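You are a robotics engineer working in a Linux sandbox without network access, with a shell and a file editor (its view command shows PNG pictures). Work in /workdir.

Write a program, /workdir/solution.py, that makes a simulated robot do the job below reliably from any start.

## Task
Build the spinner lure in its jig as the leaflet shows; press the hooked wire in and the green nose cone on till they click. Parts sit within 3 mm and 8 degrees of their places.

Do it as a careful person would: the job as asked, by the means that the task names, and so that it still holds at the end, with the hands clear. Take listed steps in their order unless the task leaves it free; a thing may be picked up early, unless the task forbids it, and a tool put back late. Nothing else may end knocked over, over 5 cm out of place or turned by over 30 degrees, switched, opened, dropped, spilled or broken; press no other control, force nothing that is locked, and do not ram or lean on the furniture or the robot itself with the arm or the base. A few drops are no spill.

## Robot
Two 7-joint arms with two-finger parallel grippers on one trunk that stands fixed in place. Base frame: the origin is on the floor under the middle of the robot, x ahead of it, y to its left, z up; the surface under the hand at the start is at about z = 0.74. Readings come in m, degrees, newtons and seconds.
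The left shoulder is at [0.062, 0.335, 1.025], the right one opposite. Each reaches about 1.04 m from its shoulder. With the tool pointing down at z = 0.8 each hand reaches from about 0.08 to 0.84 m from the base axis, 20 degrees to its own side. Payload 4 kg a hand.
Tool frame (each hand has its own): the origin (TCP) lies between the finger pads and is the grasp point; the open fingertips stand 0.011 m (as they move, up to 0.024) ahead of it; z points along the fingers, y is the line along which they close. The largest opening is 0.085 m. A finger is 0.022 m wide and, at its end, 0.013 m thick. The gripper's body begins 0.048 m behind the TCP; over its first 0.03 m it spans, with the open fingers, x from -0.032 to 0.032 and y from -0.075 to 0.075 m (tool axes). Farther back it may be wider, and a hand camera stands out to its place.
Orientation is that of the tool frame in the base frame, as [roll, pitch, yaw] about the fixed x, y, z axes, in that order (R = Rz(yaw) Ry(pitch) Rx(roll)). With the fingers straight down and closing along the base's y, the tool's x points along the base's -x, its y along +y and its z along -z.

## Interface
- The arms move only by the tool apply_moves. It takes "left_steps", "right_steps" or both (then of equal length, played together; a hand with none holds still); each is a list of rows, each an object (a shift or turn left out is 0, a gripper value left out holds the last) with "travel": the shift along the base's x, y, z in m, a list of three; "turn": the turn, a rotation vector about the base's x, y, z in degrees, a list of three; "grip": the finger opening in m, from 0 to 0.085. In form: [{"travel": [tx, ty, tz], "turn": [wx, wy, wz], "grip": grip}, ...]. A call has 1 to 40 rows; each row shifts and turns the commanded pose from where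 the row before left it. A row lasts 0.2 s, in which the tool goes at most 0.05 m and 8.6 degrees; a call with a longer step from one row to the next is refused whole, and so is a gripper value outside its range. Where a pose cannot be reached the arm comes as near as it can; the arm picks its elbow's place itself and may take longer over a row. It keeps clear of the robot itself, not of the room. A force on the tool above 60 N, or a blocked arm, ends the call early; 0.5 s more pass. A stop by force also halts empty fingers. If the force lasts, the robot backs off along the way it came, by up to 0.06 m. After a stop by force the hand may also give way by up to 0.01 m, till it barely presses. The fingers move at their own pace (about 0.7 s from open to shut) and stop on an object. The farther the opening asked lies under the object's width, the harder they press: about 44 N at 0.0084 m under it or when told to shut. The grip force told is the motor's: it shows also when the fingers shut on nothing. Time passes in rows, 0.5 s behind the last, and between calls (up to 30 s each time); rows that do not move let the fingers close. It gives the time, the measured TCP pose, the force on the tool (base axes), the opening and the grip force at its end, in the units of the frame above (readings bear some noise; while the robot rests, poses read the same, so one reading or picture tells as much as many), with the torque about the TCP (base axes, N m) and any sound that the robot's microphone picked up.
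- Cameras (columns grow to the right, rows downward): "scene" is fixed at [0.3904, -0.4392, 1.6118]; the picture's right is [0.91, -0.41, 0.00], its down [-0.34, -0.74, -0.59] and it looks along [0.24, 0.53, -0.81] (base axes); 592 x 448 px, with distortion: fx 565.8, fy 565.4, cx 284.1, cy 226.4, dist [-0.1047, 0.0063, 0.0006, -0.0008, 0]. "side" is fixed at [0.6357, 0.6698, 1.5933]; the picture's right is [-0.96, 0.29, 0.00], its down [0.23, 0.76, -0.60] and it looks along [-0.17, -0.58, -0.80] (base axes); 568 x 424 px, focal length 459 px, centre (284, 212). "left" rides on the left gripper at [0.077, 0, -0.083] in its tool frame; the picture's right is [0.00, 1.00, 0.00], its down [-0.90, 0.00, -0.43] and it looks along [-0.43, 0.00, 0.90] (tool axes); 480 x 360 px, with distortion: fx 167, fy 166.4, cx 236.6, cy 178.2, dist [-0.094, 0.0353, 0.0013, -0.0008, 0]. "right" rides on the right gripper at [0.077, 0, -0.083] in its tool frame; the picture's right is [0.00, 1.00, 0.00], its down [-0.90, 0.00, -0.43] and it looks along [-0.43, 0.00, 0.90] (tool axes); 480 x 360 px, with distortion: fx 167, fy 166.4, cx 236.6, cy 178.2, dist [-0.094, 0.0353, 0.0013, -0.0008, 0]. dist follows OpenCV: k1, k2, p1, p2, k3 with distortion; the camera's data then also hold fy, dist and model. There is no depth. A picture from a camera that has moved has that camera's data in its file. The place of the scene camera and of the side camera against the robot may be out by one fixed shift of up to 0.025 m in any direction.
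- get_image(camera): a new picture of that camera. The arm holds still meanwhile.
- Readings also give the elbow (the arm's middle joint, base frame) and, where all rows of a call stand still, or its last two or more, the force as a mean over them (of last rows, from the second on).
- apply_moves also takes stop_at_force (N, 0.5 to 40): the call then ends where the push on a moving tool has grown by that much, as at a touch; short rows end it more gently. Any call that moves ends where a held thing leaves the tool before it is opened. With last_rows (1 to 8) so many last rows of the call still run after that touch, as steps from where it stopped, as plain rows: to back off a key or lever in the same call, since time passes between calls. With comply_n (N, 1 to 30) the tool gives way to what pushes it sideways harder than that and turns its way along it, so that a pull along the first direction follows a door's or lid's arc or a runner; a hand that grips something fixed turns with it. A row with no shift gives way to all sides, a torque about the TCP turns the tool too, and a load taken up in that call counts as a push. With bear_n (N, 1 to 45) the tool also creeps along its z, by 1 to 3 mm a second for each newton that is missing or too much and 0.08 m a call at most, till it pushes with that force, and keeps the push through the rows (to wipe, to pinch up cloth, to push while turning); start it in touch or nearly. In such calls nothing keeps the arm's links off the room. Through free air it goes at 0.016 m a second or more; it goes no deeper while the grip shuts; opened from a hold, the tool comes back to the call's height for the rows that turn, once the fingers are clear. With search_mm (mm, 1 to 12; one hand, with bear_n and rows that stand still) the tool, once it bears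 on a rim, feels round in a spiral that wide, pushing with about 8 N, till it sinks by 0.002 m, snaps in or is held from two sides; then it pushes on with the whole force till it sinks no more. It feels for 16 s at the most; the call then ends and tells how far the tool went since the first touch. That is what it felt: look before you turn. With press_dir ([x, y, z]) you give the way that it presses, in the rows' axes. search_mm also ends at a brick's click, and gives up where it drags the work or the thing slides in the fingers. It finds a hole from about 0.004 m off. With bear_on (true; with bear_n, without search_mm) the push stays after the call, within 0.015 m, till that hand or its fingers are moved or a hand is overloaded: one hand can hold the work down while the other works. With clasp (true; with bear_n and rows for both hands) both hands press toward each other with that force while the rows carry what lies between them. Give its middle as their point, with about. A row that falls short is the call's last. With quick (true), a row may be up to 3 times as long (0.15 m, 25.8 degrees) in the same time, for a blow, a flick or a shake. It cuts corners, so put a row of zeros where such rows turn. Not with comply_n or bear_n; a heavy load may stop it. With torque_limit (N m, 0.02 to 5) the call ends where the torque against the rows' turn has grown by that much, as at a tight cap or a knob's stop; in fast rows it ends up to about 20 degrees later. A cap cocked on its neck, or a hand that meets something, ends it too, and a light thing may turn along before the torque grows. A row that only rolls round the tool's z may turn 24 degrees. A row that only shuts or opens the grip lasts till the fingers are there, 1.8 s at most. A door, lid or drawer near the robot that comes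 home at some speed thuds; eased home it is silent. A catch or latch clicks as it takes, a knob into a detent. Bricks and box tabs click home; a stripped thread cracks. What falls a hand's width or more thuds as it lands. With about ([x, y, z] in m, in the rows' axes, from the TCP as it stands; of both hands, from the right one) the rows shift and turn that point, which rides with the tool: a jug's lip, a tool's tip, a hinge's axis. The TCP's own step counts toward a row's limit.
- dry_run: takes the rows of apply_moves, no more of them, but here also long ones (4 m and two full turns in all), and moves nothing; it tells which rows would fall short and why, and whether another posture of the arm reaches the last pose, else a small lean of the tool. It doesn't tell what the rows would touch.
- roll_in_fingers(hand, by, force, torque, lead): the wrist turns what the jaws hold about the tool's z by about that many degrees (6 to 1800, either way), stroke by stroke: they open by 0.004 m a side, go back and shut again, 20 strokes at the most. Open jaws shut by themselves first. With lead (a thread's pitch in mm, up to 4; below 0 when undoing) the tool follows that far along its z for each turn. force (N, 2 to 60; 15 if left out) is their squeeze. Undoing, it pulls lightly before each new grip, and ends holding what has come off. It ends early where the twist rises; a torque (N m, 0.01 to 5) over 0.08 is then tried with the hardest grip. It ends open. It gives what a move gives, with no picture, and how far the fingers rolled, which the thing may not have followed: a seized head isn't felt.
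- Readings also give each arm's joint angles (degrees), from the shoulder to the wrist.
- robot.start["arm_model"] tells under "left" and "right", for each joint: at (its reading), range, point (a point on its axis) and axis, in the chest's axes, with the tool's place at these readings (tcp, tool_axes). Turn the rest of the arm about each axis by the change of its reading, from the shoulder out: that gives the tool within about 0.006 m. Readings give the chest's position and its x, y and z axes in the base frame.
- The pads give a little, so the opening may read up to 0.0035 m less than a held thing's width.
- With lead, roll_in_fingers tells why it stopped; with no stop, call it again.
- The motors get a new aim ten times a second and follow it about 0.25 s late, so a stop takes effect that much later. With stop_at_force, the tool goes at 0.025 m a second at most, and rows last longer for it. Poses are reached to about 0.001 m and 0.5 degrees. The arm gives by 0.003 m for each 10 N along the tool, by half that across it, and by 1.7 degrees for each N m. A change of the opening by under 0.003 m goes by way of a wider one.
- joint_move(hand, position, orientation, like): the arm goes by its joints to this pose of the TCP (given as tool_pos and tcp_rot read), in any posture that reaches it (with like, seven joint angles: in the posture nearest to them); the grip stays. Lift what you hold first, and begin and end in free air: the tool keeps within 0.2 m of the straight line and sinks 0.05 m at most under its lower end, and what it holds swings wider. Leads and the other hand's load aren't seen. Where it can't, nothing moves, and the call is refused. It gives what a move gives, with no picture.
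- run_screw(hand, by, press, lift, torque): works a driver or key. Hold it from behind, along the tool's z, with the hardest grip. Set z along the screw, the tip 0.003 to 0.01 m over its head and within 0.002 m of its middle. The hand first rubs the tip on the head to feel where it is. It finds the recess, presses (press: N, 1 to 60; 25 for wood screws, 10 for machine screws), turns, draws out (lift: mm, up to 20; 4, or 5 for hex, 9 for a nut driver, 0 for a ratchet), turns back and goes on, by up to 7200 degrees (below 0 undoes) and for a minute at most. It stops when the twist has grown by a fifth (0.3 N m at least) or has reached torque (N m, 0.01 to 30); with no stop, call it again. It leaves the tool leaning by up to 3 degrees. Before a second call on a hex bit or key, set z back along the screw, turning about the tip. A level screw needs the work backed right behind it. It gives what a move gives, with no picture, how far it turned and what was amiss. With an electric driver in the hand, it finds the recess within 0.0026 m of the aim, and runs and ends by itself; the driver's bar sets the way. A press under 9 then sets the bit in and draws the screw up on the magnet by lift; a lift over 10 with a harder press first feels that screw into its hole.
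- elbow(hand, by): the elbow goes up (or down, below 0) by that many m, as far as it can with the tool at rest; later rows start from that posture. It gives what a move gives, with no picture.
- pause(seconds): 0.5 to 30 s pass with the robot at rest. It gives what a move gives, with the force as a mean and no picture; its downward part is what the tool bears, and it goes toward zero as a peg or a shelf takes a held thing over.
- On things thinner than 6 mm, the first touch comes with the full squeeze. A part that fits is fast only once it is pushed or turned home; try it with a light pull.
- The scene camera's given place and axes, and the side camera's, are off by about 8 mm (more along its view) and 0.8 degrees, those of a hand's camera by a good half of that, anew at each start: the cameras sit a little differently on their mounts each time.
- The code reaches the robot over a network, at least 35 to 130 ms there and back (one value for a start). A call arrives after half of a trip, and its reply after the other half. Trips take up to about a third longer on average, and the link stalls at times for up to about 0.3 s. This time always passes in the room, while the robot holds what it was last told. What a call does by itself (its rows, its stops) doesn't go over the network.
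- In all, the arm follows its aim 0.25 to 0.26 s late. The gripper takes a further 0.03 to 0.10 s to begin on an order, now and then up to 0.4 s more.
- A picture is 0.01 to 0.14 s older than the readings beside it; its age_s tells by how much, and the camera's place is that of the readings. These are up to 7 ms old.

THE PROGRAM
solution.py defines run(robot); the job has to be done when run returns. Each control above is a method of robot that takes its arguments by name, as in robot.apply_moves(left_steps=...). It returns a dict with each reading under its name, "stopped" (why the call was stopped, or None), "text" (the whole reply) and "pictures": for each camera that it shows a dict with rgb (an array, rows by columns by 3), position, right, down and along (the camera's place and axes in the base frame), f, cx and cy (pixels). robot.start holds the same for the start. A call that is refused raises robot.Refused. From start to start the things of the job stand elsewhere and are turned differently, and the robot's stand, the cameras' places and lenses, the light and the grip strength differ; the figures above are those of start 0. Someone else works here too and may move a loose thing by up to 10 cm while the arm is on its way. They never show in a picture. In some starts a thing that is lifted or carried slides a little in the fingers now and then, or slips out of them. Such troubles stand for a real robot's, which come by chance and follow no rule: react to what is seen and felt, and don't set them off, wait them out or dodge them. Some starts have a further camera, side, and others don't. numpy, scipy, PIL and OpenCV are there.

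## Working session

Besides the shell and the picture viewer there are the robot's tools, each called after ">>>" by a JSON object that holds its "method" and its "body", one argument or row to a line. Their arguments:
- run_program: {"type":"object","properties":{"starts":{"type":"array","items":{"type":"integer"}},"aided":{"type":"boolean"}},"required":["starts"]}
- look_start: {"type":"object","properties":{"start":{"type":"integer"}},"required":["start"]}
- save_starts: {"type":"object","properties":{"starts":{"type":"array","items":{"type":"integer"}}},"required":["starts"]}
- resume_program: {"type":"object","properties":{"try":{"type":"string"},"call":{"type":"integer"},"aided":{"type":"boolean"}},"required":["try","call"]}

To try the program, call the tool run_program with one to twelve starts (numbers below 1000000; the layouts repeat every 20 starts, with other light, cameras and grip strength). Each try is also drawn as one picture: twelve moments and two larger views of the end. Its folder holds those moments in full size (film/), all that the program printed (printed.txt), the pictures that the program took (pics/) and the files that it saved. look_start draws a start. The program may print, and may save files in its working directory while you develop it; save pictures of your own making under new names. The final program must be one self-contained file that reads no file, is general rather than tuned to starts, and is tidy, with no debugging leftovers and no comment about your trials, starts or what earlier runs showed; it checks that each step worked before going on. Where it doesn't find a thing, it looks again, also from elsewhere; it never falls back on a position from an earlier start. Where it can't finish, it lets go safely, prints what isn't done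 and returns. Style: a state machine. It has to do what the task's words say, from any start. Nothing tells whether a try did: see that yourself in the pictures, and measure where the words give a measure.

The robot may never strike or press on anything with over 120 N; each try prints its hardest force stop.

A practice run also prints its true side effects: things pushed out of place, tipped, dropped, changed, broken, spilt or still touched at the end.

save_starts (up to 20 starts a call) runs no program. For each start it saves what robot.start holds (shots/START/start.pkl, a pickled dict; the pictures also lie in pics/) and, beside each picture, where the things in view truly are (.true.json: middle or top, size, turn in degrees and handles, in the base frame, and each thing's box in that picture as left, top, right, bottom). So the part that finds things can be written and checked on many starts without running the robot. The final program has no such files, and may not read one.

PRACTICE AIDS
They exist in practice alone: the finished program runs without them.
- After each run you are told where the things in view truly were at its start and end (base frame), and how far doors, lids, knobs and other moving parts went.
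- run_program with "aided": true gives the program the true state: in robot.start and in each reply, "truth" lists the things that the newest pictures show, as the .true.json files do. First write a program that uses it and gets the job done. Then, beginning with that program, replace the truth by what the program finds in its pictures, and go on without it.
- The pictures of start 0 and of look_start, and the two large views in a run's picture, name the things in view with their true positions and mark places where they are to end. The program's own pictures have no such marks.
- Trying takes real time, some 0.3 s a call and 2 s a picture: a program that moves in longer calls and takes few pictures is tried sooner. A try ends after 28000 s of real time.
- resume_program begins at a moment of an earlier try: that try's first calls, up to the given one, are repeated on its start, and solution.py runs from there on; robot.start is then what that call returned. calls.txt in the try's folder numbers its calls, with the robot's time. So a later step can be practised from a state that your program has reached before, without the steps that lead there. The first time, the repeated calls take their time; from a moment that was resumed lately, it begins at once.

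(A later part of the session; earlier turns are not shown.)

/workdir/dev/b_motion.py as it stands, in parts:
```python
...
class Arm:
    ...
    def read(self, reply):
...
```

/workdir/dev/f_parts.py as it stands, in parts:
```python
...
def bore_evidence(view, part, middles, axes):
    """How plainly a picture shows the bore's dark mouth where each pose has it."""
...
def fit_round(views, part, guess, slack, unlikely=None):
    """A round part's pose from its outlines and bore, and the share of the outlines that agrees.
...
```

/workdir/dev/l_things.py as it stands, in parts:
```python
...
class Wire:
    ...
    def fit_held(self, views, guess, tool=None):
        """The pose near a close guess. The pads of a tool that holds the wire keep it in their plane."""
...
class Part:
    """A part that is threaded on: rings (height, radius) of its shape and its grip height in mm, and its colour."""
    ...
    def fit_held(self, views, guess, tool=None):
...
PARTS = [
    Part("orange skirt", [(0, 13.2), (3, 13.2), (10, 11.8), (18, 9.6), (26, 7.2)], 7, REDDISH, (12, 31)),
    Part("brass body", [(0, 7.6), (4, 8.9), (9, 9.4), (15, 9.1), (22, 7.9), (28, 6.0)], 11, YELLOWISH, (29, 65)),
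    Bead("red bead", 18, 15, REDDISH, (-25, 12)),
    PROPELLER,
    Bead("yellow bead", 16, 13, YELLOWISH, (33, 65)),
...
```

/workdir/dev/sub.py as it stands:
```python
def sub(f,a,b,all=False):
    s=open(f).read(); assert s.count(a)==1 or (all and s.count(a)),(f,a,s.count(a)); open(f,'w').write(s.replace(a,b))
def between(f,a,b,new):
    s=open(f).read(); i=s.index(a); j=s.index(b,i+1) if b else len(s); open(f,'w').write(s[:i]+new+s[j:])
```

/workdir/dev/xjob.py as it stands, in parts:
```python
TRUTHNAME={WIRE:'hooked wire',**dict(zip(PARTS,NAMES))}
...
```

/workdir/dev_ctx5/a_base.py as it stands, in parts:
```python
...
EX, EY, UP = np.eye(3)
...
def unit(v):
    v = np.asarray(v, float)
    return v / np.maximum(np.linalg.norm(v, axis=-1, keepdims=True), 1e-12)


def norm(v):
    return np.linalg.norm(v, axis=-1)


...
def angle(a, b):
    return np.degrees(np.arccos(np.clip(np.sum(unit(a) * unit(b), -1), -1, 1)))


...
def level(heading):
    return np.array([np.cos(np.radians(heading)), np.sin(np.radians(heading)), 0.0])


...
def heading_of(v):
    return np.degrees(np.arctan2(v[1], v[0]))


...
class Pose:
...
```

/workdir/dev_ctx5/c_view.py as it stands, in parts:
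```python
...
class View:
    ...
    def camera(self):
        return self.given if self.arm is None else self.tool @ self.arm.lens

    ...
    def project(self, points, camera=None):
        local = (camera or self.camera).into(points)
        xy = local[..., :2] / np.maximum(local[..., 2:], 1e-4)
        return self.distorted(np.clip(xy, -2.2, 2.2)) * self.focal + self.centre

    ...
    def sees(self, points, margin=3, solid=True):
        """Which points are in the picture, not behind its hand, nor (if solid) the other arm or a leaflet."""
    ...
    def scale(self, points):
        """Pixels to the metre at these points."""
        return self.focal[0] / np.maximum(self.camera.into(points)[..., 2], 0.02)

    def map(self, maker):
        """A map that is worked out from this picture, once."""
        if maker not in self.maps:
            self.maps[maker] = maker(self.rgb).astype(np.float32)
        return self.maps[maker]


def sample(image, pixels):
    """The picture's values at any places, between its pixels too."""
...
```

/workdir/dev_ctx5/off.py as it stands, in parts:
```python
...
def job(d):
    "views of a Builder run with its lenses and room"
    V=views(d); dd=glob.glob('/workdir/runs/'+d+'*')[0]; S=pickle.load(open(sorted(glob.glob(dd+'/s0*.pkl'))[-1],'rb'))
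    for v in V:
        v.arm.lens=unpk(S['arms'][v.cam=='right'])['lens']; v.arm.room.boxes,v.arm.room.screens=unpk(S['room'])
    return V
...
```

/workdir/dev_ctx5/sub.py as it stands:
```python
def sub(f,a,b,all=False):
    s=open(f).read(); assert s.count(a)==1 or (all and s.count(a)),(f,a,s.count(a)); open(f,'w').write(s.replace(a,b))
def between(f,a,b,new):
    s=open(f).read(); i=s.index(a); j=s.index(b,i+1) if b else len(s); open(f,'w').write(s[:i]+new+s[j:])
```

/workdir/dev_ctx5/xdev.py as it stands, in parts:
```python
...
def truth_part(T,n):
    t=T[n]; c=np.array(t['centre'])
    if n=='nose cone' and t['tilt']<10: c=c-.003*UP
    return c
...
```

View /tmp/m.png

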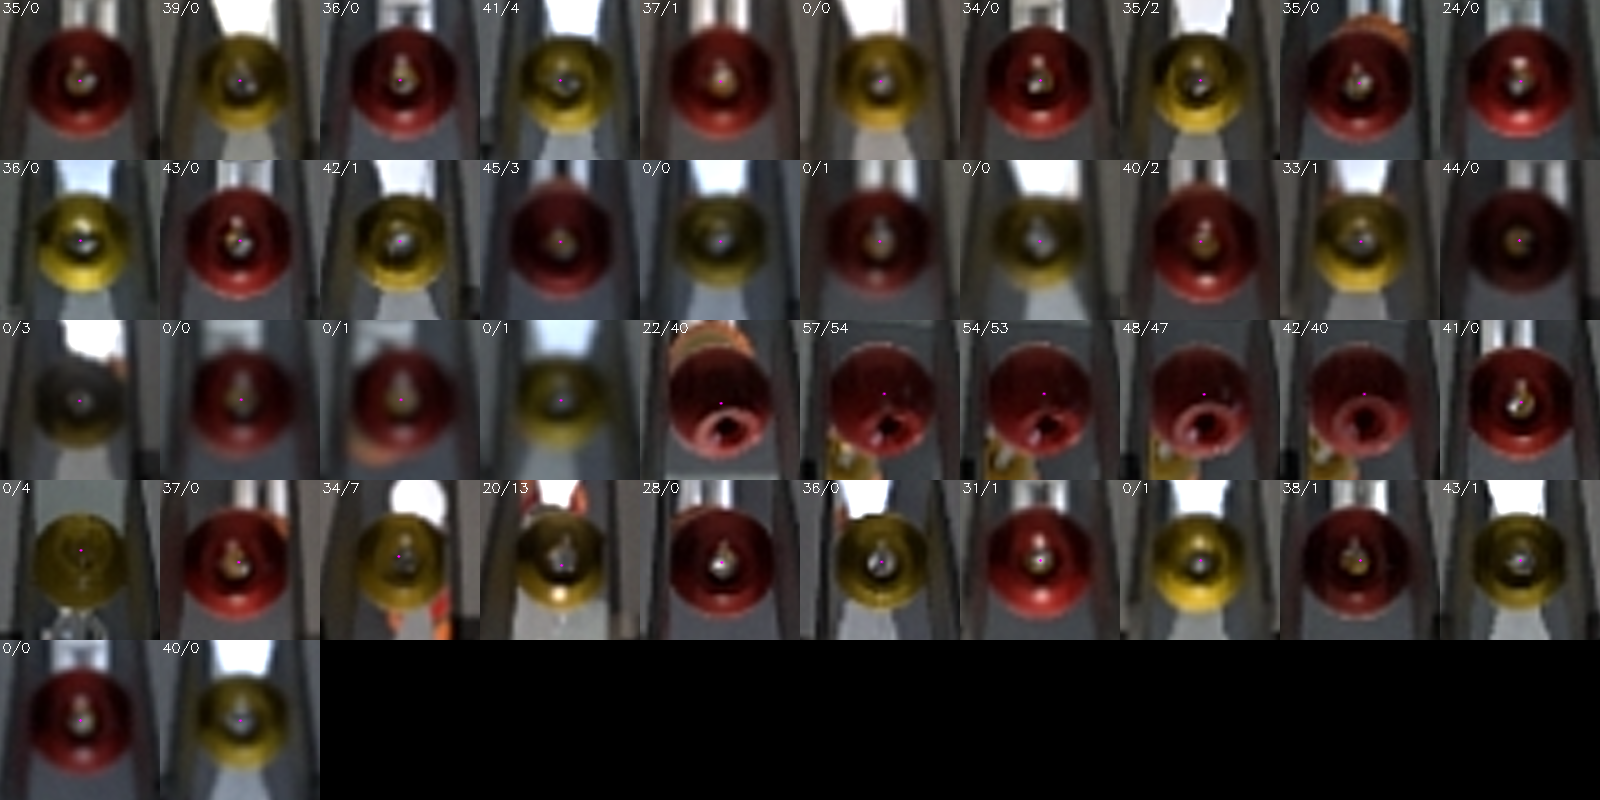

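```bash
cd /workdir/dev && cat > /tmp/ed.py <<'EOF'
exec(open('/workdir/dev/sub.py').read())
between('f_parts.py','def bore_evidence(','def fit_round(','''def bore_evidence(view, part, middles, axes):
    """How plainly a picture shows the bore's mouth where each pose has it: dark or, seen through, without colour."""
    facing = np.sum(axes * unit(view.camera.p - middles), 1)
    mouths = view.project(middles + axes * (np.sign(facing) * (part.half - 0.002))[:, None])
    ring = np.array([level(a)[:2] for a in range(0, 360, 45)]) * view.scale(middles[0])

    def contrast(image):
        typical = np.percentile(sample(image, view.project(middles[0]) + np.vstack([ring * 0.003, ring * 0.005])), 60)
        values = np.clip(sample(image, mouths[:, None] + np.vstack([ring * 0.001, ring * 0.004])) / max(typical + 1, 1), 0, 1)
        return np.clip(np.sort(values[:, 8:])[:, 1:5].mean(1) - values[:, :8].mean(1), 0, 1)

    plain = np.maximum(contrast(view.map(brightness)), contrast(view.map(part.tinted)) * (np.abs(facing) > 0.96))
    return (plain - 0.08) * np.clip(np.abs(facing) * 4 - 1.4, 0, 1) * ((facing < 0) | part.bored_through)


''')
EOF
python3 /tmp/ed.py
cat > /tmp/t1.py <<'EOF'
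exec(open('/workdir/dev/off.py').read())
import itertools
D=[];LO=[]
for d in sorted(glob.glob('/workdir/runs/02[014]_*')):
    r=os.path.basename(d); V=job(r); g=[]
    for v in V:
        if not v.tag.startswith('thread') or 'prop' in v.tag: g=[]; continue
        g.append(v)
        if v.cam=='left':
            part=next(p for p in PARTS if p.name==v.tag[7:]); t=v.truth[TRUTHNAME[part]]
            D.append((r,v.i,part,g,Pose(truth_part(v.truth,TRUTHNAME[part])),v.tool,min(t['tilt'],180-t['tilt']))); g=[]
    for tag,g in itertools.groupby(V,key=lambda v:v.tag):
        g=list(g)[:3]
        if tag.startswith('locate') and 'prop' not in tag and 'wire' not in tag:
            part=next(p for p in PARTS if p.name==tag[7:]); t=g[-1].truth[TRUTHNAME[part]]; c=truth_part(g[-1].truth,TRUTHNAME[part])
            if all(v.sees(c[None],8)[0] and norm(v.camera.p-c)<.21 for v in g[:2]) and c[2]<.78:
                P,s=fit_round(g,part,Pose(c),.004); a=angle(P.z,UP); tt=min(t['tilt'],180-t['tilt']) if part.reversible else t['tilt']
                if abs(min(a,180-a if part.reversible else a)-tt)>8: print('lying',r,g[0].i,part.name,round(a),t['tilt'],round(s,2))
                LO.append(1)
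print(len(D),len(LO))
for KK in ((1.0,.15),(0.5,.1),(2,.15)):
    E=[]
    for r,i,part,g,G,tool,tilt in D:
        P=Part.fit_held(part,g,G,tool); e=None if P is None else round(angle(P.z,UP))
        if e is None or e>0 or tilt>6: E.append('%s/%d %s %s/%d'%(r[-2:],i,part.name[:3],e,tilt)+(' h%.0f'%(heading_of(P.z)-heading_of(tool.z)) if e else ''))
    print(KK,' | '.join(E))
EOF
python3 /tmp/t1.py
```

```text
lying 020_start20 72 nose cone 178 0 0.97
lying 020_start44 72 nose cone 177 0 0.98
lying 020_start45 98 nose cone 178 0 0.98
lying 020_start47 61 nose cone 177 0 0.77
lying 020_start49 66 nose cone 178 0 0.98
lying 021_start52 84 nose cone 176 0 0.95
lying 021_start54 68 nose cone 177 0 0.8
lying 021_start55 61 nose cone 175 0 0.87
lying 021_start58 89 nose cone 178 0 1.0
lying 021_start65 70 nose cone 178 0 0.95
lying 021_start68 81 nose cone 178 0 0.88
lying 024_start70 76 yellow bead 52 136 0.67
lying 024_start70 80 yellow bead 53 136 0.74
lying 024_start70 99 nose cone 178 0 0.88
lying 024_start70 111 nose cone 179 0 0.85
lying 024_start73 68 nose cone 179 0 0.77
lying 024_start76 71 nose cone 179 0 0.83
lying 024_start77 71 nose cone 177 0 0.93
lying 024_start77 79 nose cone 177 0 0.83
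lying 024_start79 66 nose cone 177 0 1.0
99 123
(1.0, 0.15) 51/26 ora None/2 | 54/65 yel 13/0 h215 | 58/58 red None/2 | 51/50 red 0/40 | 51/53 red 57/54 h196 | 51/56 red 56/53 h192 | 51/59 red 21/47 h191 | 51/62 red 42/40 h189 | 70/94 yel 0/7 | 70/96 yel 0/13 | 73/24 ora None/0
(0.5, 0.1) 51/26 ora None/2 | 54/65 yel 14/0 h198 | 58/58 red None/2 | 51/50 red 0/40 | 51/53 red 57/54 h196 | 51/56 red 55/53 h192 | 51/59 red 48/47 h190 | 51/62 red 43/40 h188 | 51/111 nos 12/0 h-5 | 70/94 yel 0/7 | 70/96 yel 0/13 | 73/24 ora None/0
(2, 0.15) 51/26 ora None/2 | 58/58 red None/2 | 51/50 red 0/40 | 51/53 red 0/54 | 51/56 red 0/53 | 51/59 red 0/47 | 51/62 red 41/40 h189 | 70/94 yel 0/7 | 70/96 yel 0/13 | 73/24 ora None/0
```

```bash
cd /workdir/dev; ls -la; wc -l [a-w]_*.py; cat build.sh
```

```text
total 260
drwxr-xr-x  2 agent agent  4096 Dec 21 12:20 .
drwxr-xr-x 12 agent agent  4096 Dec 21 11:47 ..
-rw-r--r--  1 agent agent  3026 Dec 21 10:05 a_base.py
-rw-r--r--  1 agent agent 20756 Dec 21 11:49 b_motion.py
-rw-r--r--  1 agent agent    92 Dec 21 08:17 build.sh
-rw-r--r--  1 agent agent  9551 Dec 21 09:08 c_view.py
-rw-r--r--  1 agent agent 10375 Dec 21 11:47 d_fixed.py
-rw-r--r--  1 agent agent  1624 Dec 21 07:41 e1.py
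-rw-r--r--  1 agent agent  1501 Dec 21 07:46 e2.py
-rw-r--r--  1 agent agent  1099 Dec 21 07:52 e3.py
-rw-r--r--  1 agent agent  1133 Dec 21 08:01 e4.py
-rw-r--r--  1 agent agent  4278 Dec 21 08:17 e5.py
-rw-r--r--  1 agent agent  3255 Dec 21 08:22 e6.py
-rw-r--r--  1 agent agent   967 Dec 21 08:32 e7.py
-rw-r--r--  1 agent agent   944 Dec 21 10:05 e8.py
-rw-r--r--  1 agent agent  1357 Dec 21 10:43 e9.py
-rw-r--r--  1 agent agent  9860 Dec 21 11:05 e_wire.py
-rw-r--r--  1 agent agent  7440 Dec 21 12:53 f_parts.py
-rw-r--r--  1 agent agent  5575 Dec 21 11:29 g_propeller.py
-rw-r--r--  1 agent agent  4287 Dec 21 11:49 k_grasp.py
-rw-r--r--  1 agent agent 13400 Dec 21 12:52 l_things.py
-rw-r--r--  1 agent agent 26889 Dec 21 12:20 m_job.py
-rw-r--r--  1 agent agent   922 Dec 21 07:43 mont.py
-rw-r--r--  1 agent agent   338 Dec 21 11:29 odd.sh
-rw-r--r--  1 agent agent  5003 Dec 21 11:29 off.py
-rw-r--r--  1 agent agent   275 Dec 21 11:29 sub.py
-rw-r--r--  1 agent agent   961 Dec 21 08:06 t1.py.txt
-rw-r--r--  1 agent agent  2785 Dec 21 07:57 t_cal.py.txt
-rw-r--r--  1 agent agent   445 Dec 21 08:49 t_prop.txt
-rw-r--r--  1 agent agent   527 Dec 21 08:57 t_round.txt
-rw-r--r--  1 agent agent   650 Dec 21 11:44 t_time.txt
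-rw-r--r--  1 agent agent   512 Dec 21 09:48 t_w.txt
-rw-r--r--  1 agent agent  1218 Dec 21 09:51 t_w2.txt
-rw-r--r--  1 agent agent   429 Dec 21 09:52 t_w3.txt
-rw-r--r--  1 agent agent  6837 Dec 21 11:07 xdev.py
-rw-r--r--  1 agent agent  6897 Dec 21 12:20 xjob.py
-rw-r--r--  1 agent agent  3932 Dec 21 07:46 xlib.py
-rw-r--r--  1 agent agent   366 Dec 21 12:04 xtest.py
   121 a_base.py
   425 b_motion.py
   200 c_view.py
   209 d_fixed.py
   189 e_wire.py
   139 f_parts.py
   106 g_propeller.py
    87 k_grasp.py
   254 l_things.py
   577 m_job.py
  2307 total
cd /workdir/dev; cat [a-w]_*.py "$@" > ../solution.py; python3 -m py_compile ../solution.py
```

```bash
cd /workdir/dev; cat a_base.py b_motion.py
```

```text
import copy
import itertools

import numpy as np
import cv2
from scipy import ndimage
from scipy.optimize import least_squares
from scipy.spatial.transform import Rotation

MM = 0.001
EX, EY, UP = np.eye(3)


class Trouble(Exception):
    """A step did not work; the state machine decides how to go on."""


class NoWay(Trouble):
    """An arm has no free way to a pose, and has not moved."""


# ------------------------------------------------------------------ geometry

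def unit(v):
    v = np.asarray(v, float)
    return v / np.maximum(np.linalg.norm(v, axis=-1, keepdims=True), 1e-12)


def norm(v):
    return np.linalg.norm(v, axis=-1)


def turn(axis, degrees):
    return Rotation.from_rotvec(unit(axis) * np.radians(degrees)).as_matrix()


def rotvec(v):
    return cv2.Rodrigues(np.asarray(v, float))[0]


def turn_between(start, end):
    """The rotation vector, in degrees, that takes one orientation to another."""
    return Rotation.from_matrix(end @ start.T).as_rotvec(degrees=True)


def angle(a, b):
    return np.degrees(np.arccos(np.clip(np.sum(unit(a) * unit(b), -1), -1, 1)))


def swing(a, b):
    """The smallest rotation that takes direction a to direction b."""
    axis = np.cross(a, b)
    return turn(axis if norm(axis) > 1e-9 else across(a), angle(a, b))


def across(v):
    return unit(np.cross(v, EX if abs(unit(v)[0]) < 0.8 else EY))


def level(heading):
    return np.array([np.cos(np.radians(heading)), np.sin(np.radians(heading)), 0.0])


def bearing(heading, slant):
    """The direction that leans from straight up toward a heading."""
    return level(heading) * np.sin(np.radians(slant)) + UP * np.cos(np.radians(slant))


def heading_of(v):
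    return np.degrees(np.arctan2(v[1], v[0]))


def frame(z, x):
    """Axes with this z, and with x as near as may be to the one given."""
    z = unit(z)
    y = unit(np.cross(z, x))
    return np.column_stack([np.cross(y, z), y, z])


def leaning(heading, tilt):
    """Tool axes with the fingers leaning toward a heading and the camera on that side."""
    return turn(UP, heading) @ turn(EY, -tilt) @ np.diag([1.0, -1.0, -1.0])


class Pose:
    def __init__(self, p, R=None):
        self.p = np.array(p, float)
        self.R = np.eye(3) if R is None else np.array(R, float)

    def __matmul__(self, other):
        return Pose(self.out(other.p), self.R @ other.R)

    def inv(self):
        return Pose(-self.p @ self.R, self.R.T)

    def out(self, points):
        return np.asarray(points) @ self.R.T + self.p

    def into(self, points):
        return (np.asarray(points) - self.p) @ self.R

    def moved(self, shift):
        return Pose(self.p + shift, self.R)

    def nudged(self, step):
        """Shifted and turned about its own origin, both along the outer axes."""
        return Pose(self.p + step[:3], rotvec(step[3:6]) @ self.R)

    @property
    def x(self):
        return self.R[:, 0]

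    @property
    def y(self):
        return self.R[:, 1]

    @property
    def z(self):
        return self.R[:, 2]


# ---------------------------------------------------------------- kinematics

WIDEST, ALL_ROUND = 0.085, range(-180, 180, 20)
LENS, LENS_DIP = Pose([0.077, 0, -0.083], frame([-0.43, 0, 0.903], EY)), 25.5
HAND_BALLS = np.array(
    [[0, y, -0.05, 0.027] for y in (-0.05, 0.05)]
    + [[0, y, -0.072, 0.036] for y in (-0.02, 0.02)]
    + [[0, 0, z, 0.047] for z in (-0.11, -0.15, -0.19, -0.23, -0.27)]
    + [[0.079, 0, -0.092, 0.024], [0.055, 0, -0.115, 0.018], [-0.058, 0, -0.10, 0.025]]
    + [[0.058, y, -0.165, 0.028] for y in (-0.028, 0.028)])


def tip_reach(gap):
    """How far the fingertips stand ahead of the TCP at an opening."""
    return np.interp(gap, [0, 0.02, 0.04, 0.06, 0.085], [0.024, 0.0235, 0.022, 0.0185, 0.011])


def hand_balls(gap):
    """Balls (x, y, z, radius) in the tool frame that cover the hand, the first four its fingers' ends."""
    fingers = [[0, side * (gap / 2 + out), tip_reach(gap) - back, radius]
               for back, out, radius in ((0.009, 0.005, 0.012), (0.027, 0.006, 0.013), (0.052, 0.012, 0.018))
               for side in (-1, 1)]
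    return np.vstack([fingers, HAND_BALLS])


def finger_boxes(gap):
    """The middles of both fingers' ends in the tool frame, and their half size."""
    return (np.array([[0, side * (gap / 2 + 0.0065), tip_reach(gap) - 0.02] for side in (-1, 1)]),
            np.array([0.011, 0.0065, 0.02]))


def spin(axis, angles):
    """Rotations by many angles (radians) about one axis."""
    k = np.cross(np.eye(3), axis)
    angles = np.asarray(angles)[..., None, None]
    return np.eye(3) + np.sin(angles) * k + (1 - np.cos(angles)) * (k @ k)


def zyz(R, sign):
    return (np.arctan2(sign * R[..., 1, 2], sign * R[..., 0, 2]),
            sign * np.arccos(np.clip(R[..., 2, 2], -1, 1)),
            np.arctan2(sign * R[..., 2, 1], -sign * R[..., 2, 0]))


class Kinematics:
    """One arm: where its links are at given joint angles, and which angles reach a pose."""

    def __init__(self, model, chest):
        self.at = np.array(model["at"])
        self.low, self.high = np.array(model["range"]).T
        self.points = chest.out(model["point"])
        self.axes = unit(np.array(model["axis"]) @ chest.R.T)
        x, _, z = np.array(model["tool_axes"])
        self.tool = chest @ Pose(model["tcp"], frame(z, x))
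        points, axes, tcp, R = (a[0] for a in self.forward(np.zeros(7)))
        self.signs = np.sign([a[2] if i % 2 == 0 else a[1] for i, a in enumerate(axes)])
        self.shoulder = np.array([*points[0, :2], points[1, 2]])
        self.upper, self.fore, self.hand = np.diff([*points[[1, 3, 5], 2], tcp[2]])
        self.upright = R

    def forward(self, q):
        q = np.atleast_2d(q)
        R, p = np.tile(np.eye(3), (len(q), 1, 1)), np.zeros((len(q), 3))
        points, axes = [], []
        for point, axis, change in zip(self.points, self.axes, np.radians(q - self.at).T):
            points.append(R @ point + p)
            axes.append(R @ axis)
            R = R @ spin(axis, change)
            p = points[-1] - R @ point
        return np.stack(points, 1), np.stack(axes, 1), R @ self.tool.p + p, R @ self.tool.R

    def pose(self, q):
        _, _, p, R = self.forward(q)
        return Pose(p[0], R[0])

    def balls(self, q, carried):
        """Balls that cover the arm and what it carries, for each row of joint angles."""
        points, _, p, R = self.forward(q)
        links = [points[:, a] + t * (points[:, a + 2] - points[:, a])
                 for a in (1, 3) for t in (0.2, 0.4, 0.6, 0.8, 1.0)]
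        centres = np.concatenate([p[:, None] + carried[:, :3] @ R.transpose(0, 2, 1), np.stack(links, 1)], 1)
        return centres, np.r_[carried[:, 3], np.full(len(links), 0.06)]

    def postures(self, pose):
        """Joint angles that about reach a pose, with a cost for each, the easiest first."""
        reach = pose.p - self.hand * pose.z - self.shoulder
        length = norm(reach)
        bend = (length ** 2 - self.upper ** 2 - self.fore ** 2) / (2 * self.upper * self.fore)
        if not -0.75 < bend < 0.92:
            return np.zeros((0, 7)), np.zeros(0)
        bend = np.arccos(bend)
        swivel = np.arange(-80.0, 81.0, 8.0)
        along = (self.upper ** 2 - self.fore ** 2 + length ** 2) / (2 * length)
        raised = spin(unit(reach), np.radians(swivel)) @ frame(reach, UP)[:, 0]
        elbow = along * unit(reach) + np.sqrt(self.upper ** 2 - along ** 2) * raised
        hinge = unit(np.cross(elbow, reach))
        upper = np.stack([np.cross(hinge, unit(elbow)), hinge, unit(elbow)], -1)
        wrist = (upper @ spin(EY, bend)).transpose(0, 2, 1) @ pose.R @ self.upright.T
        q = np.vstack([np.stack([*zyz(upper, 1), np.full(len(swivel), bend), *zyz(wrist, sign)], -1)
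                       for sign in (1, -1)])
        q = np.degrees(q) * self.signs
        margin = np.minimum(q - self.low, self.high - q)
        outward = -20 * np.sign(self.shoulder[1])
        cost = (np.sum(np.clip(1 - margin / 35, 0, None) ** 2, 1) * 3
                + 3 * np.clip(1 - np.abs(q[:, 5]) / 35, 0, None) ** 2
                + 2 * np.clip(1 - np.abs(q[:, 1]) / 20, 0, None) ** 2
                + ((np.tile(swivel, 2) - outward) / 60) ** 2)
        order = [i for i in np.argsort(cost) if margin[i].min() > 7]
        return q[order], cost[order]

    def refined(self, q, pose):
        """The joint angles near q that reach the pose exactly, or None."""
        q = np.array(q, float)
        for _ in range(12):
            points, axes, p, R = (a[0] for a in self.forward(q))
            error = np.r_[pose.p - p, 0.3 * np.radians(turn_between(R, pose.R))]
            if norm(error) < 0.3 * MM:
                return q if np.all((q > self.low + 3) & (q < self.high - 3)) else None
            J = np.vstack([np.cross(axes, p - points).T, 0.3 * axes.T])
            q += np.degrees(J.T @ np.linalg.solve(J @ J.T + 1e-4 * np.eye(6), error))
        return None


# ------------------------------------------------------------------ obstacles

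def box_distance(local, half):
    over = np.abs(local) - half
    return norm(np.maximum(over, 0)) + np.minimum(over.max(-1), 0)


def behind_box(eye, points, pose, half):
    """Which points a box hides from an eye."""
    start, way = pose.into(eye), (points - eye) @ pose.R + 1e-9
    ends = (-half - start) / way, (half - start) / way
    return np.maximum(np.minimum(*ends).max(-1), 0) < np.minimum(np.maximum(*ends).min(-1), 1)


def balls_at(pose, balls):
    return np.column_stack([pose.out(balls[:, :3]), balls[:, 3]])


class Room:
    """What the arms have to keep clear of: the table, and boxes that stand on it."""

    def __init__(self, table_z):
        self.table_z = table_z
        self.boxes, self.screens = {}, {}

    def put(self, name, pose, size):
        self.boxes[name] = (pose, np.asarray(size) / 2)

    def distances(self, points, skip=()):
        """How far points are from the table and from each box."""
        return [points[..., 2] - self.table_z] + [box_distance(pose.into(points), half)
                                                  for name, (pose, half) in self.boxes.items() if name not in skip]

    def distance(self, points, skip=()):
        return np.min(self.distances(points, skip), 0)

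    def screen(self, name, pose, size):
        self.put(name, pose, size)
        self.screens[name] = self.boxes[name]


# --------------------------------------------------------------------- motion

class Arm:
    """One arm with its gripper: planned moves, straight moves and the latest readings."""

    def __init__(self, robot, side, room):
        start = robot.start
        self.robot, self.side, self.room, self.other = robot, side, room, None
        chest = Pose(start["chest position"], np.array(start["chest axes"]).T)
        self.kin = Kinematics(start["arm_model"][side], chest)
        self.thing, self.held, self.width, self.dropped = None, None, 0, False
        self.lens, self.open_view, self.sounds = LENS, None, []
        self.read(start)
        self.aim = self.pose

    def read(self, reply):
        side = self.side
        self.reply = reply
        self.sounds.append(str(reply.get("heard")))
        self.dropped |= "left the tool" in str(reply.get("stopped"))
        self.pose = Pose(reply[side + "_tool_pos"],
                         Rotation.from_euler("xyz", reply[side + "_tcp_rot"], degrees=True).as_matrix())
        self.q = np.array(reply[side + "_joint angles"])
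        self.gap = reply[side + "_finger_gap"]
        self.force = np.array(reply[side + "_wrist_force"])
        return reply

    def imagined(self, q, gap):
        """This arm, with empty fingers, at other joint angles."""
        arm = copy.copy(self)
        arm.q, arm.gap, arm.thing = q, gap, None
        return arm

    def hold(self, pose):
        """Note that the held thing is now at this pose."""
        self.held = self.pose.inv() @ pose

    @property
    def load(self):
        """Where the held thing is."""
        return self.pose @ self.held

    def tool_for(self, pose):
        """The tool's pose that puts the held thing at a pose."""
        return pose @ self.held.inv()

    def balls(self, q, gap=None):
        carried = [] if self.thing is None else [balls_at(self.held, self.thing.balls[::3])]
        return self.kin.balls(q, np.vstack([hand_balls(self.gap if gap is None else gap), *carried]))

    def shape(self):
        """Balls that cover this arm where it now is, and boxes for its fingers' ends."""
        centres, radii = self.kin.balls(self.q, hand_balls(self.gap)[4:])
        middles, half = finger_boxes(self.gap)
        return (np.column_stack([centres[0] + self.pose.p - self.kin.pose(self.q).p, radii]),
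                [(self.pose @ Pose(middle), half + 1.2 * MM) for middle in middles])

    def clearances(self, q, gap=None, reaching=False):
        """The room left to each obstacle at each row of joint angles; reaching, the hand may go among the parts."""
        centres, radii = self.balls(q, gap)
        others, other_radii = self.other.balls(self.other.q)
        to_arm = (norm(centres[:, :, None] - others[0]) - other_radii).min(-1) - 0.01
        posts = ([-0.02, 0], 2.0, 0.06), (self.kin.shoulder[:2], 1.0, 0.06), (self.other.kin.shoulder[:2], 1.13, 0.085)
        to_post = np.min([norm(centres[..., :2] - foot) - radius + (centres[..., 2] > top) for foot, top, radius in posts], 0)
        to_room = self.room.distances(centres, ("parts",) if reaching else ())
        return (np.stack([to_arm, to_post, *to_room], 1) - radii)[..., 4 * reaching:].min(-1)

    def clearance(self, q, gap=None, reaching=False):
        return self.clearances(q, gap, reaching).min()

    def posture(self, pose, margin=0.008, near=None, gap=None):
        """The easiest free posture for a pose, and its cost; (None, inf) where there is none."""
        options, costs = self.kin.postures(pose)
        if near is not None and len(options):
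            costs = costs + norm(options - near) / 120
        for i in np.argsort(costs)[:12]:
            q = self.kin.refined(options[i], pose)
            if q is not None and self.clearance(q, gap) > margin:
                return q, costs[i]
        return None, np.inf

    def is_free(self, stops, widest):
        """Whether a way keeps its distance from all things, and (seen from above) within a width of the straight line."""
        q = np.vstack([np.linspace(a, b, 3 + int(np.abs(b - a).max() / 2)) for a, b in zip([self.q, *stops], stops)])
        tcp = self.kin.forward(q)[2]
        if norm((tcp[:, None] - np.linspace(tcp[0], tcp[-1], 20))[..., :2]).min(1).max() > widest:
            return False
        free, needed = self.clearances(q), 0.025
        for end in (0, -1):
            far = norm(tcp - tcp[end])[:, None]
            needed = np.minimum(needed, free[end] + 0.1 * far + np.clip(-free[end], 0, 0.5 * far) - 0.003)
        return bool(np.all(free > needed))

    def detours(self, goal):
        """Lists of joint angles to pass through on the way to a goal, the plainest first."""
        start, end = self.kin.pose(self.q).p, self.kin.pose(goal).p

        def via(share, rise, back):
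            q, place = self.q + share * (goal - self.q), start + share * (end - start)
            axes, inward = self.kin.pose(q).R, unit((self.kin.shoulder - place) * [1, 1, 0]) * (self.thing is None)
            return self.kin.refined(q, Pose(place + rise * (UP + 0.4 * inward) - back * axes[:, 2], axes))

        yield []
        for room in (0, 0.04, 0.08, 0.14, 0.22):
            for shares in ([0.5], [0], [1], [0, 1], [0.25, 0.5, 0.75], [0, 0.25, 0.5, 0.75, 1]):
                for back in (0, room):
                    yield [via(share, room - back, back) for share in shares]
        random = np.random.default_rng(0)
        for rise, back in ((0.08, 0), (0, 0.08)):
            first, last = ([] if q is None else [q] for q in (via(0, rise, back), via(1, rise, back)))
            for _ in range(80):
                q = self.q + random.uniform(0.2, 0.8) * (goal - self.q) + random.normal(0, 25, 7)
                q = np.clip(q, self.kin.low + 15, self.kin.high - 15)
                if self.clearance(q) > 0.03:
                    yield [*first, q, *last]

    def route(self, goal):
        """Joint angles to pass through on a free way to the goal. A load is not swung wide if that can be helped."""
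        for widest in (np.inf,) if self.thing is None else (0.05, np.inf):
            for stops in self.detours(goal):
                if all(q is not None for q in stops) and self.is_free([*stops, goal], widest):
                    return [*stops, goal]
        raise NoWay(f"the {self.side} arm has no free way")

    def go(self, pose, q=None):
        """Go to a pose by the joints, along a way that is free."""
        if q is None:
            q, _ = self.posture(pose, near=self.q)
        if q is None:
            raise NoWay(f"the {self.side} arm does not reach {np.round(pose.p, 3)}")
        stops = self.route(q)
        for stop in stops:
            self.joint_leg(stop, pose if stop is stops[-1] else self.kin.pose(stop))

    def go_cheapest(self, options, margin, suits=lambda q, pose: True):
        """Go to the cheapest of some poses, each given with a cost. Tells whether the arm had a way to any."""
        ranked, blocked = [], 0
        for cost, pose in options:
            postures, costs = self.kin.postures(pose)
            if len(costs):
                ranked.append((cost + (costs + norm(postures - self.q) / 120).min(), pose))
        for _, pose in sorted(ranked, key=lambda option: option[0])[:150]:
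            q, _ = self.posture(pose, margin, self.q)
            if q is not None and suits(q, pose) and blocked < 6:
                try:
                    self.go(pose, q)
                    return True
                except NoWay:
                    blocked += 1
        return False

    def joint_leg(self, q, pose, depth=0):
        """One joint move, halved where the tool would stray far from a straight line."""
        tcp = self.kin.forward(self.q + np.linspace(0, 1, 9)[:, None] * (q - self.q))[2]
        strays = norm(tcp - np.linspace(tcp[0], tcp[-1], 9)).max() > 0.15
        sinks = tcp[:, 2].min() < min(tcp[0, 2], tcp[-1, 2]) - 0.035
        if depth >= 3 or not (strays or sinks):
            try:
                reply = self.read(self.robot.joint_move(
                    hand=self.side, position=pose.p.tolist(), like=q.tolist(),
                    orientation=Rotation.from_matrix(pose.R).as_euler("xyz", degrees=True).tolist()))
                self.aim = self.pose if reply["stopped"] else pose
                if norm(self.pose.p - pose.p) > 0.01:
                    raise Trouble(f"the {self.side} arm was stopped: {reply['stopped']}")
                return
            except self.robot.Refused as refusal:
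                if depth >= 3:
                    raise Trouble(f"the {self.side} arm's move was refused: {refusal}")
        middle = (self.q + q) / 2
        self.joint_leg(middle, self.kin.pose(middle), depth + 1)
        self.joint_leg(q, pose, depth + 1)

    def rows(self, rows, **options):
        try:
            return self.read(self.robot.apply_moves(**{self.side + "_steps": rows}, **options))
        except self.robot.Refused as refusal:
            raise Trouble(f"the {self.side} arm's move was refused: {refusal}")

    def line(self, pose, step=0.03, **options):
        """Go straight to a pose. Tells whether the move was stopped on the way."""
        shift, rotation = pose.p - self.aim.p, turn_between(self.aim.R, pose.R)
        count = int(min(40, max(1, np.ceil(norm(shift) / step), np.ceil(norm(rotation) / 6))))
        reply = self.rows([{"travel": (shift / count).tolist(), "turn": (rotation / count).tolist()}] * count,
                          **options)
        arrived = not reply["stopped"] and norm(self.pose.p - pose.p) < 0.012
        self.aim = pose if arrived else self.pose
        return not arrived

    def shift(self, by, step=0.03, **options):
        return self.line(self.aim.moved(by), step, **options)

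    def creep(self, pose, step, forces=(3.5, 5)):
        """Go straight to a pose, pushing with no more than each force in turn. Tells whether the tool got there."""
        return any(not self.line(pose, step, stop_at_force=force) for force in forces)

    def settle(self, pose, within=0.4 * MM, tries=4):
        """Correct the aim till the tool is measured to be at a pose."""
        for _ in range(tries):
            rotation = turn_between(self.pose.R, pose.R)
            if norm(pose.p - self.pose.p) < within and norm(rotation) < 0.6:
                return
            self.line(self.aim.nudged([*(pose.p - self.pose.p), *np.radians(rotation) * (norm(rotation) > 0.3)]))

    def feel_down(self):
        """Bear down lightly, feel round till the load sinks, follow it down, and take the push off again."""
        self.rows([{}], bear_n=4, search_mm=3, press_dir=[0, 0, -1])
        self.aim = self.pose
        self.shift(0.0003 * max(self.force[2], 0) * UP)

    def grip(self, opening):
        self.rows([{"grip": float(np.clip(opening, 0, WIDEST))}])

    def take(self, thing, pose, narrowest, widest):
        """Shut the fingers on a thing at this pose, whose width in the grip should lie between two bounds."""
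        self.grip(0)
        self.thing, self.held = thing, thing.gripped(self.pose.inv() @ pose, self.gap)
        self.width, self.dropped = max(self.gap, narrowest), False
        if not max(narrowest - 0.004, 0.5 * narrowest - 0.0007) < self.gap < widest + 0.004:
            raise Trouble(f"the {self.side} hand has no proper hold of the {thing.name}")

    def has_hold(self):
        return self.thing is not None and not self.dropped and self.gap > 0.6 * self.width - 0.0008

    def check_hold(self):
        if not self.has_hold():
            raise Trouble(f"the {self.thing.name} has left the {self.side} hand")

    def release(self, opening):
        self.grip(opening)
        self.thing = None

    def rise(self):
        """Go straight up till the hand is well clear of the room."""
        for _ in range(5):
            centres, radii = self.balls(self.q)
            if (self.room.distance(centres) - radii).min() > 0.015 or self.shift(0.03 * UP, stop_at_force=6):
                return

    def look(self):
        view = View(self.robot.get_image(camera=self.side)["pictures"][self.side], self)
        if self.open_view is None:
            self.open_view = view
        return view

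    def look_at(self, points, distances, headings, slants, rises=(5, 18, -8)):
        """A list with a picture of some points, empty where the arm can take none.

        The camera looks toward a heading, a slant off straight down, and has the first point
        a rise above the picture's middle. What is listed first is preferred.
        """
        if self.gap < WIDEST - 0.004:
            self.grip(WIDEST)
        points, hand, options = np.atleast_2d(points), hand_balls(WIDEST), []
        for ranked in itertools.product(*map(enumerate, (distances, headings, slants, rises))):
            ranks, (distance, heading, slant, rise) = zip(*ranked)
            axes = leaning(heading, slant + LENS_DIP - rise)
            tool = Pose(points[0] + distance * bearing(heading + 180, slant) - axes @ self.lens.p, axes)
            free = self.room.distance(tool.out(hand[:, :3])) - hand[:, 3]
            if free.min() > 0.01 and self.open_view.from_tool(tool).sees(points, 8).all():
                options.append((np.dot(ranks, [1, 0.5 * (headings is not ALL_ROUND), 0.8, 0.2]), tool))
        return [self.look()] if self.go_cheapest(options, 0.01) else []
```

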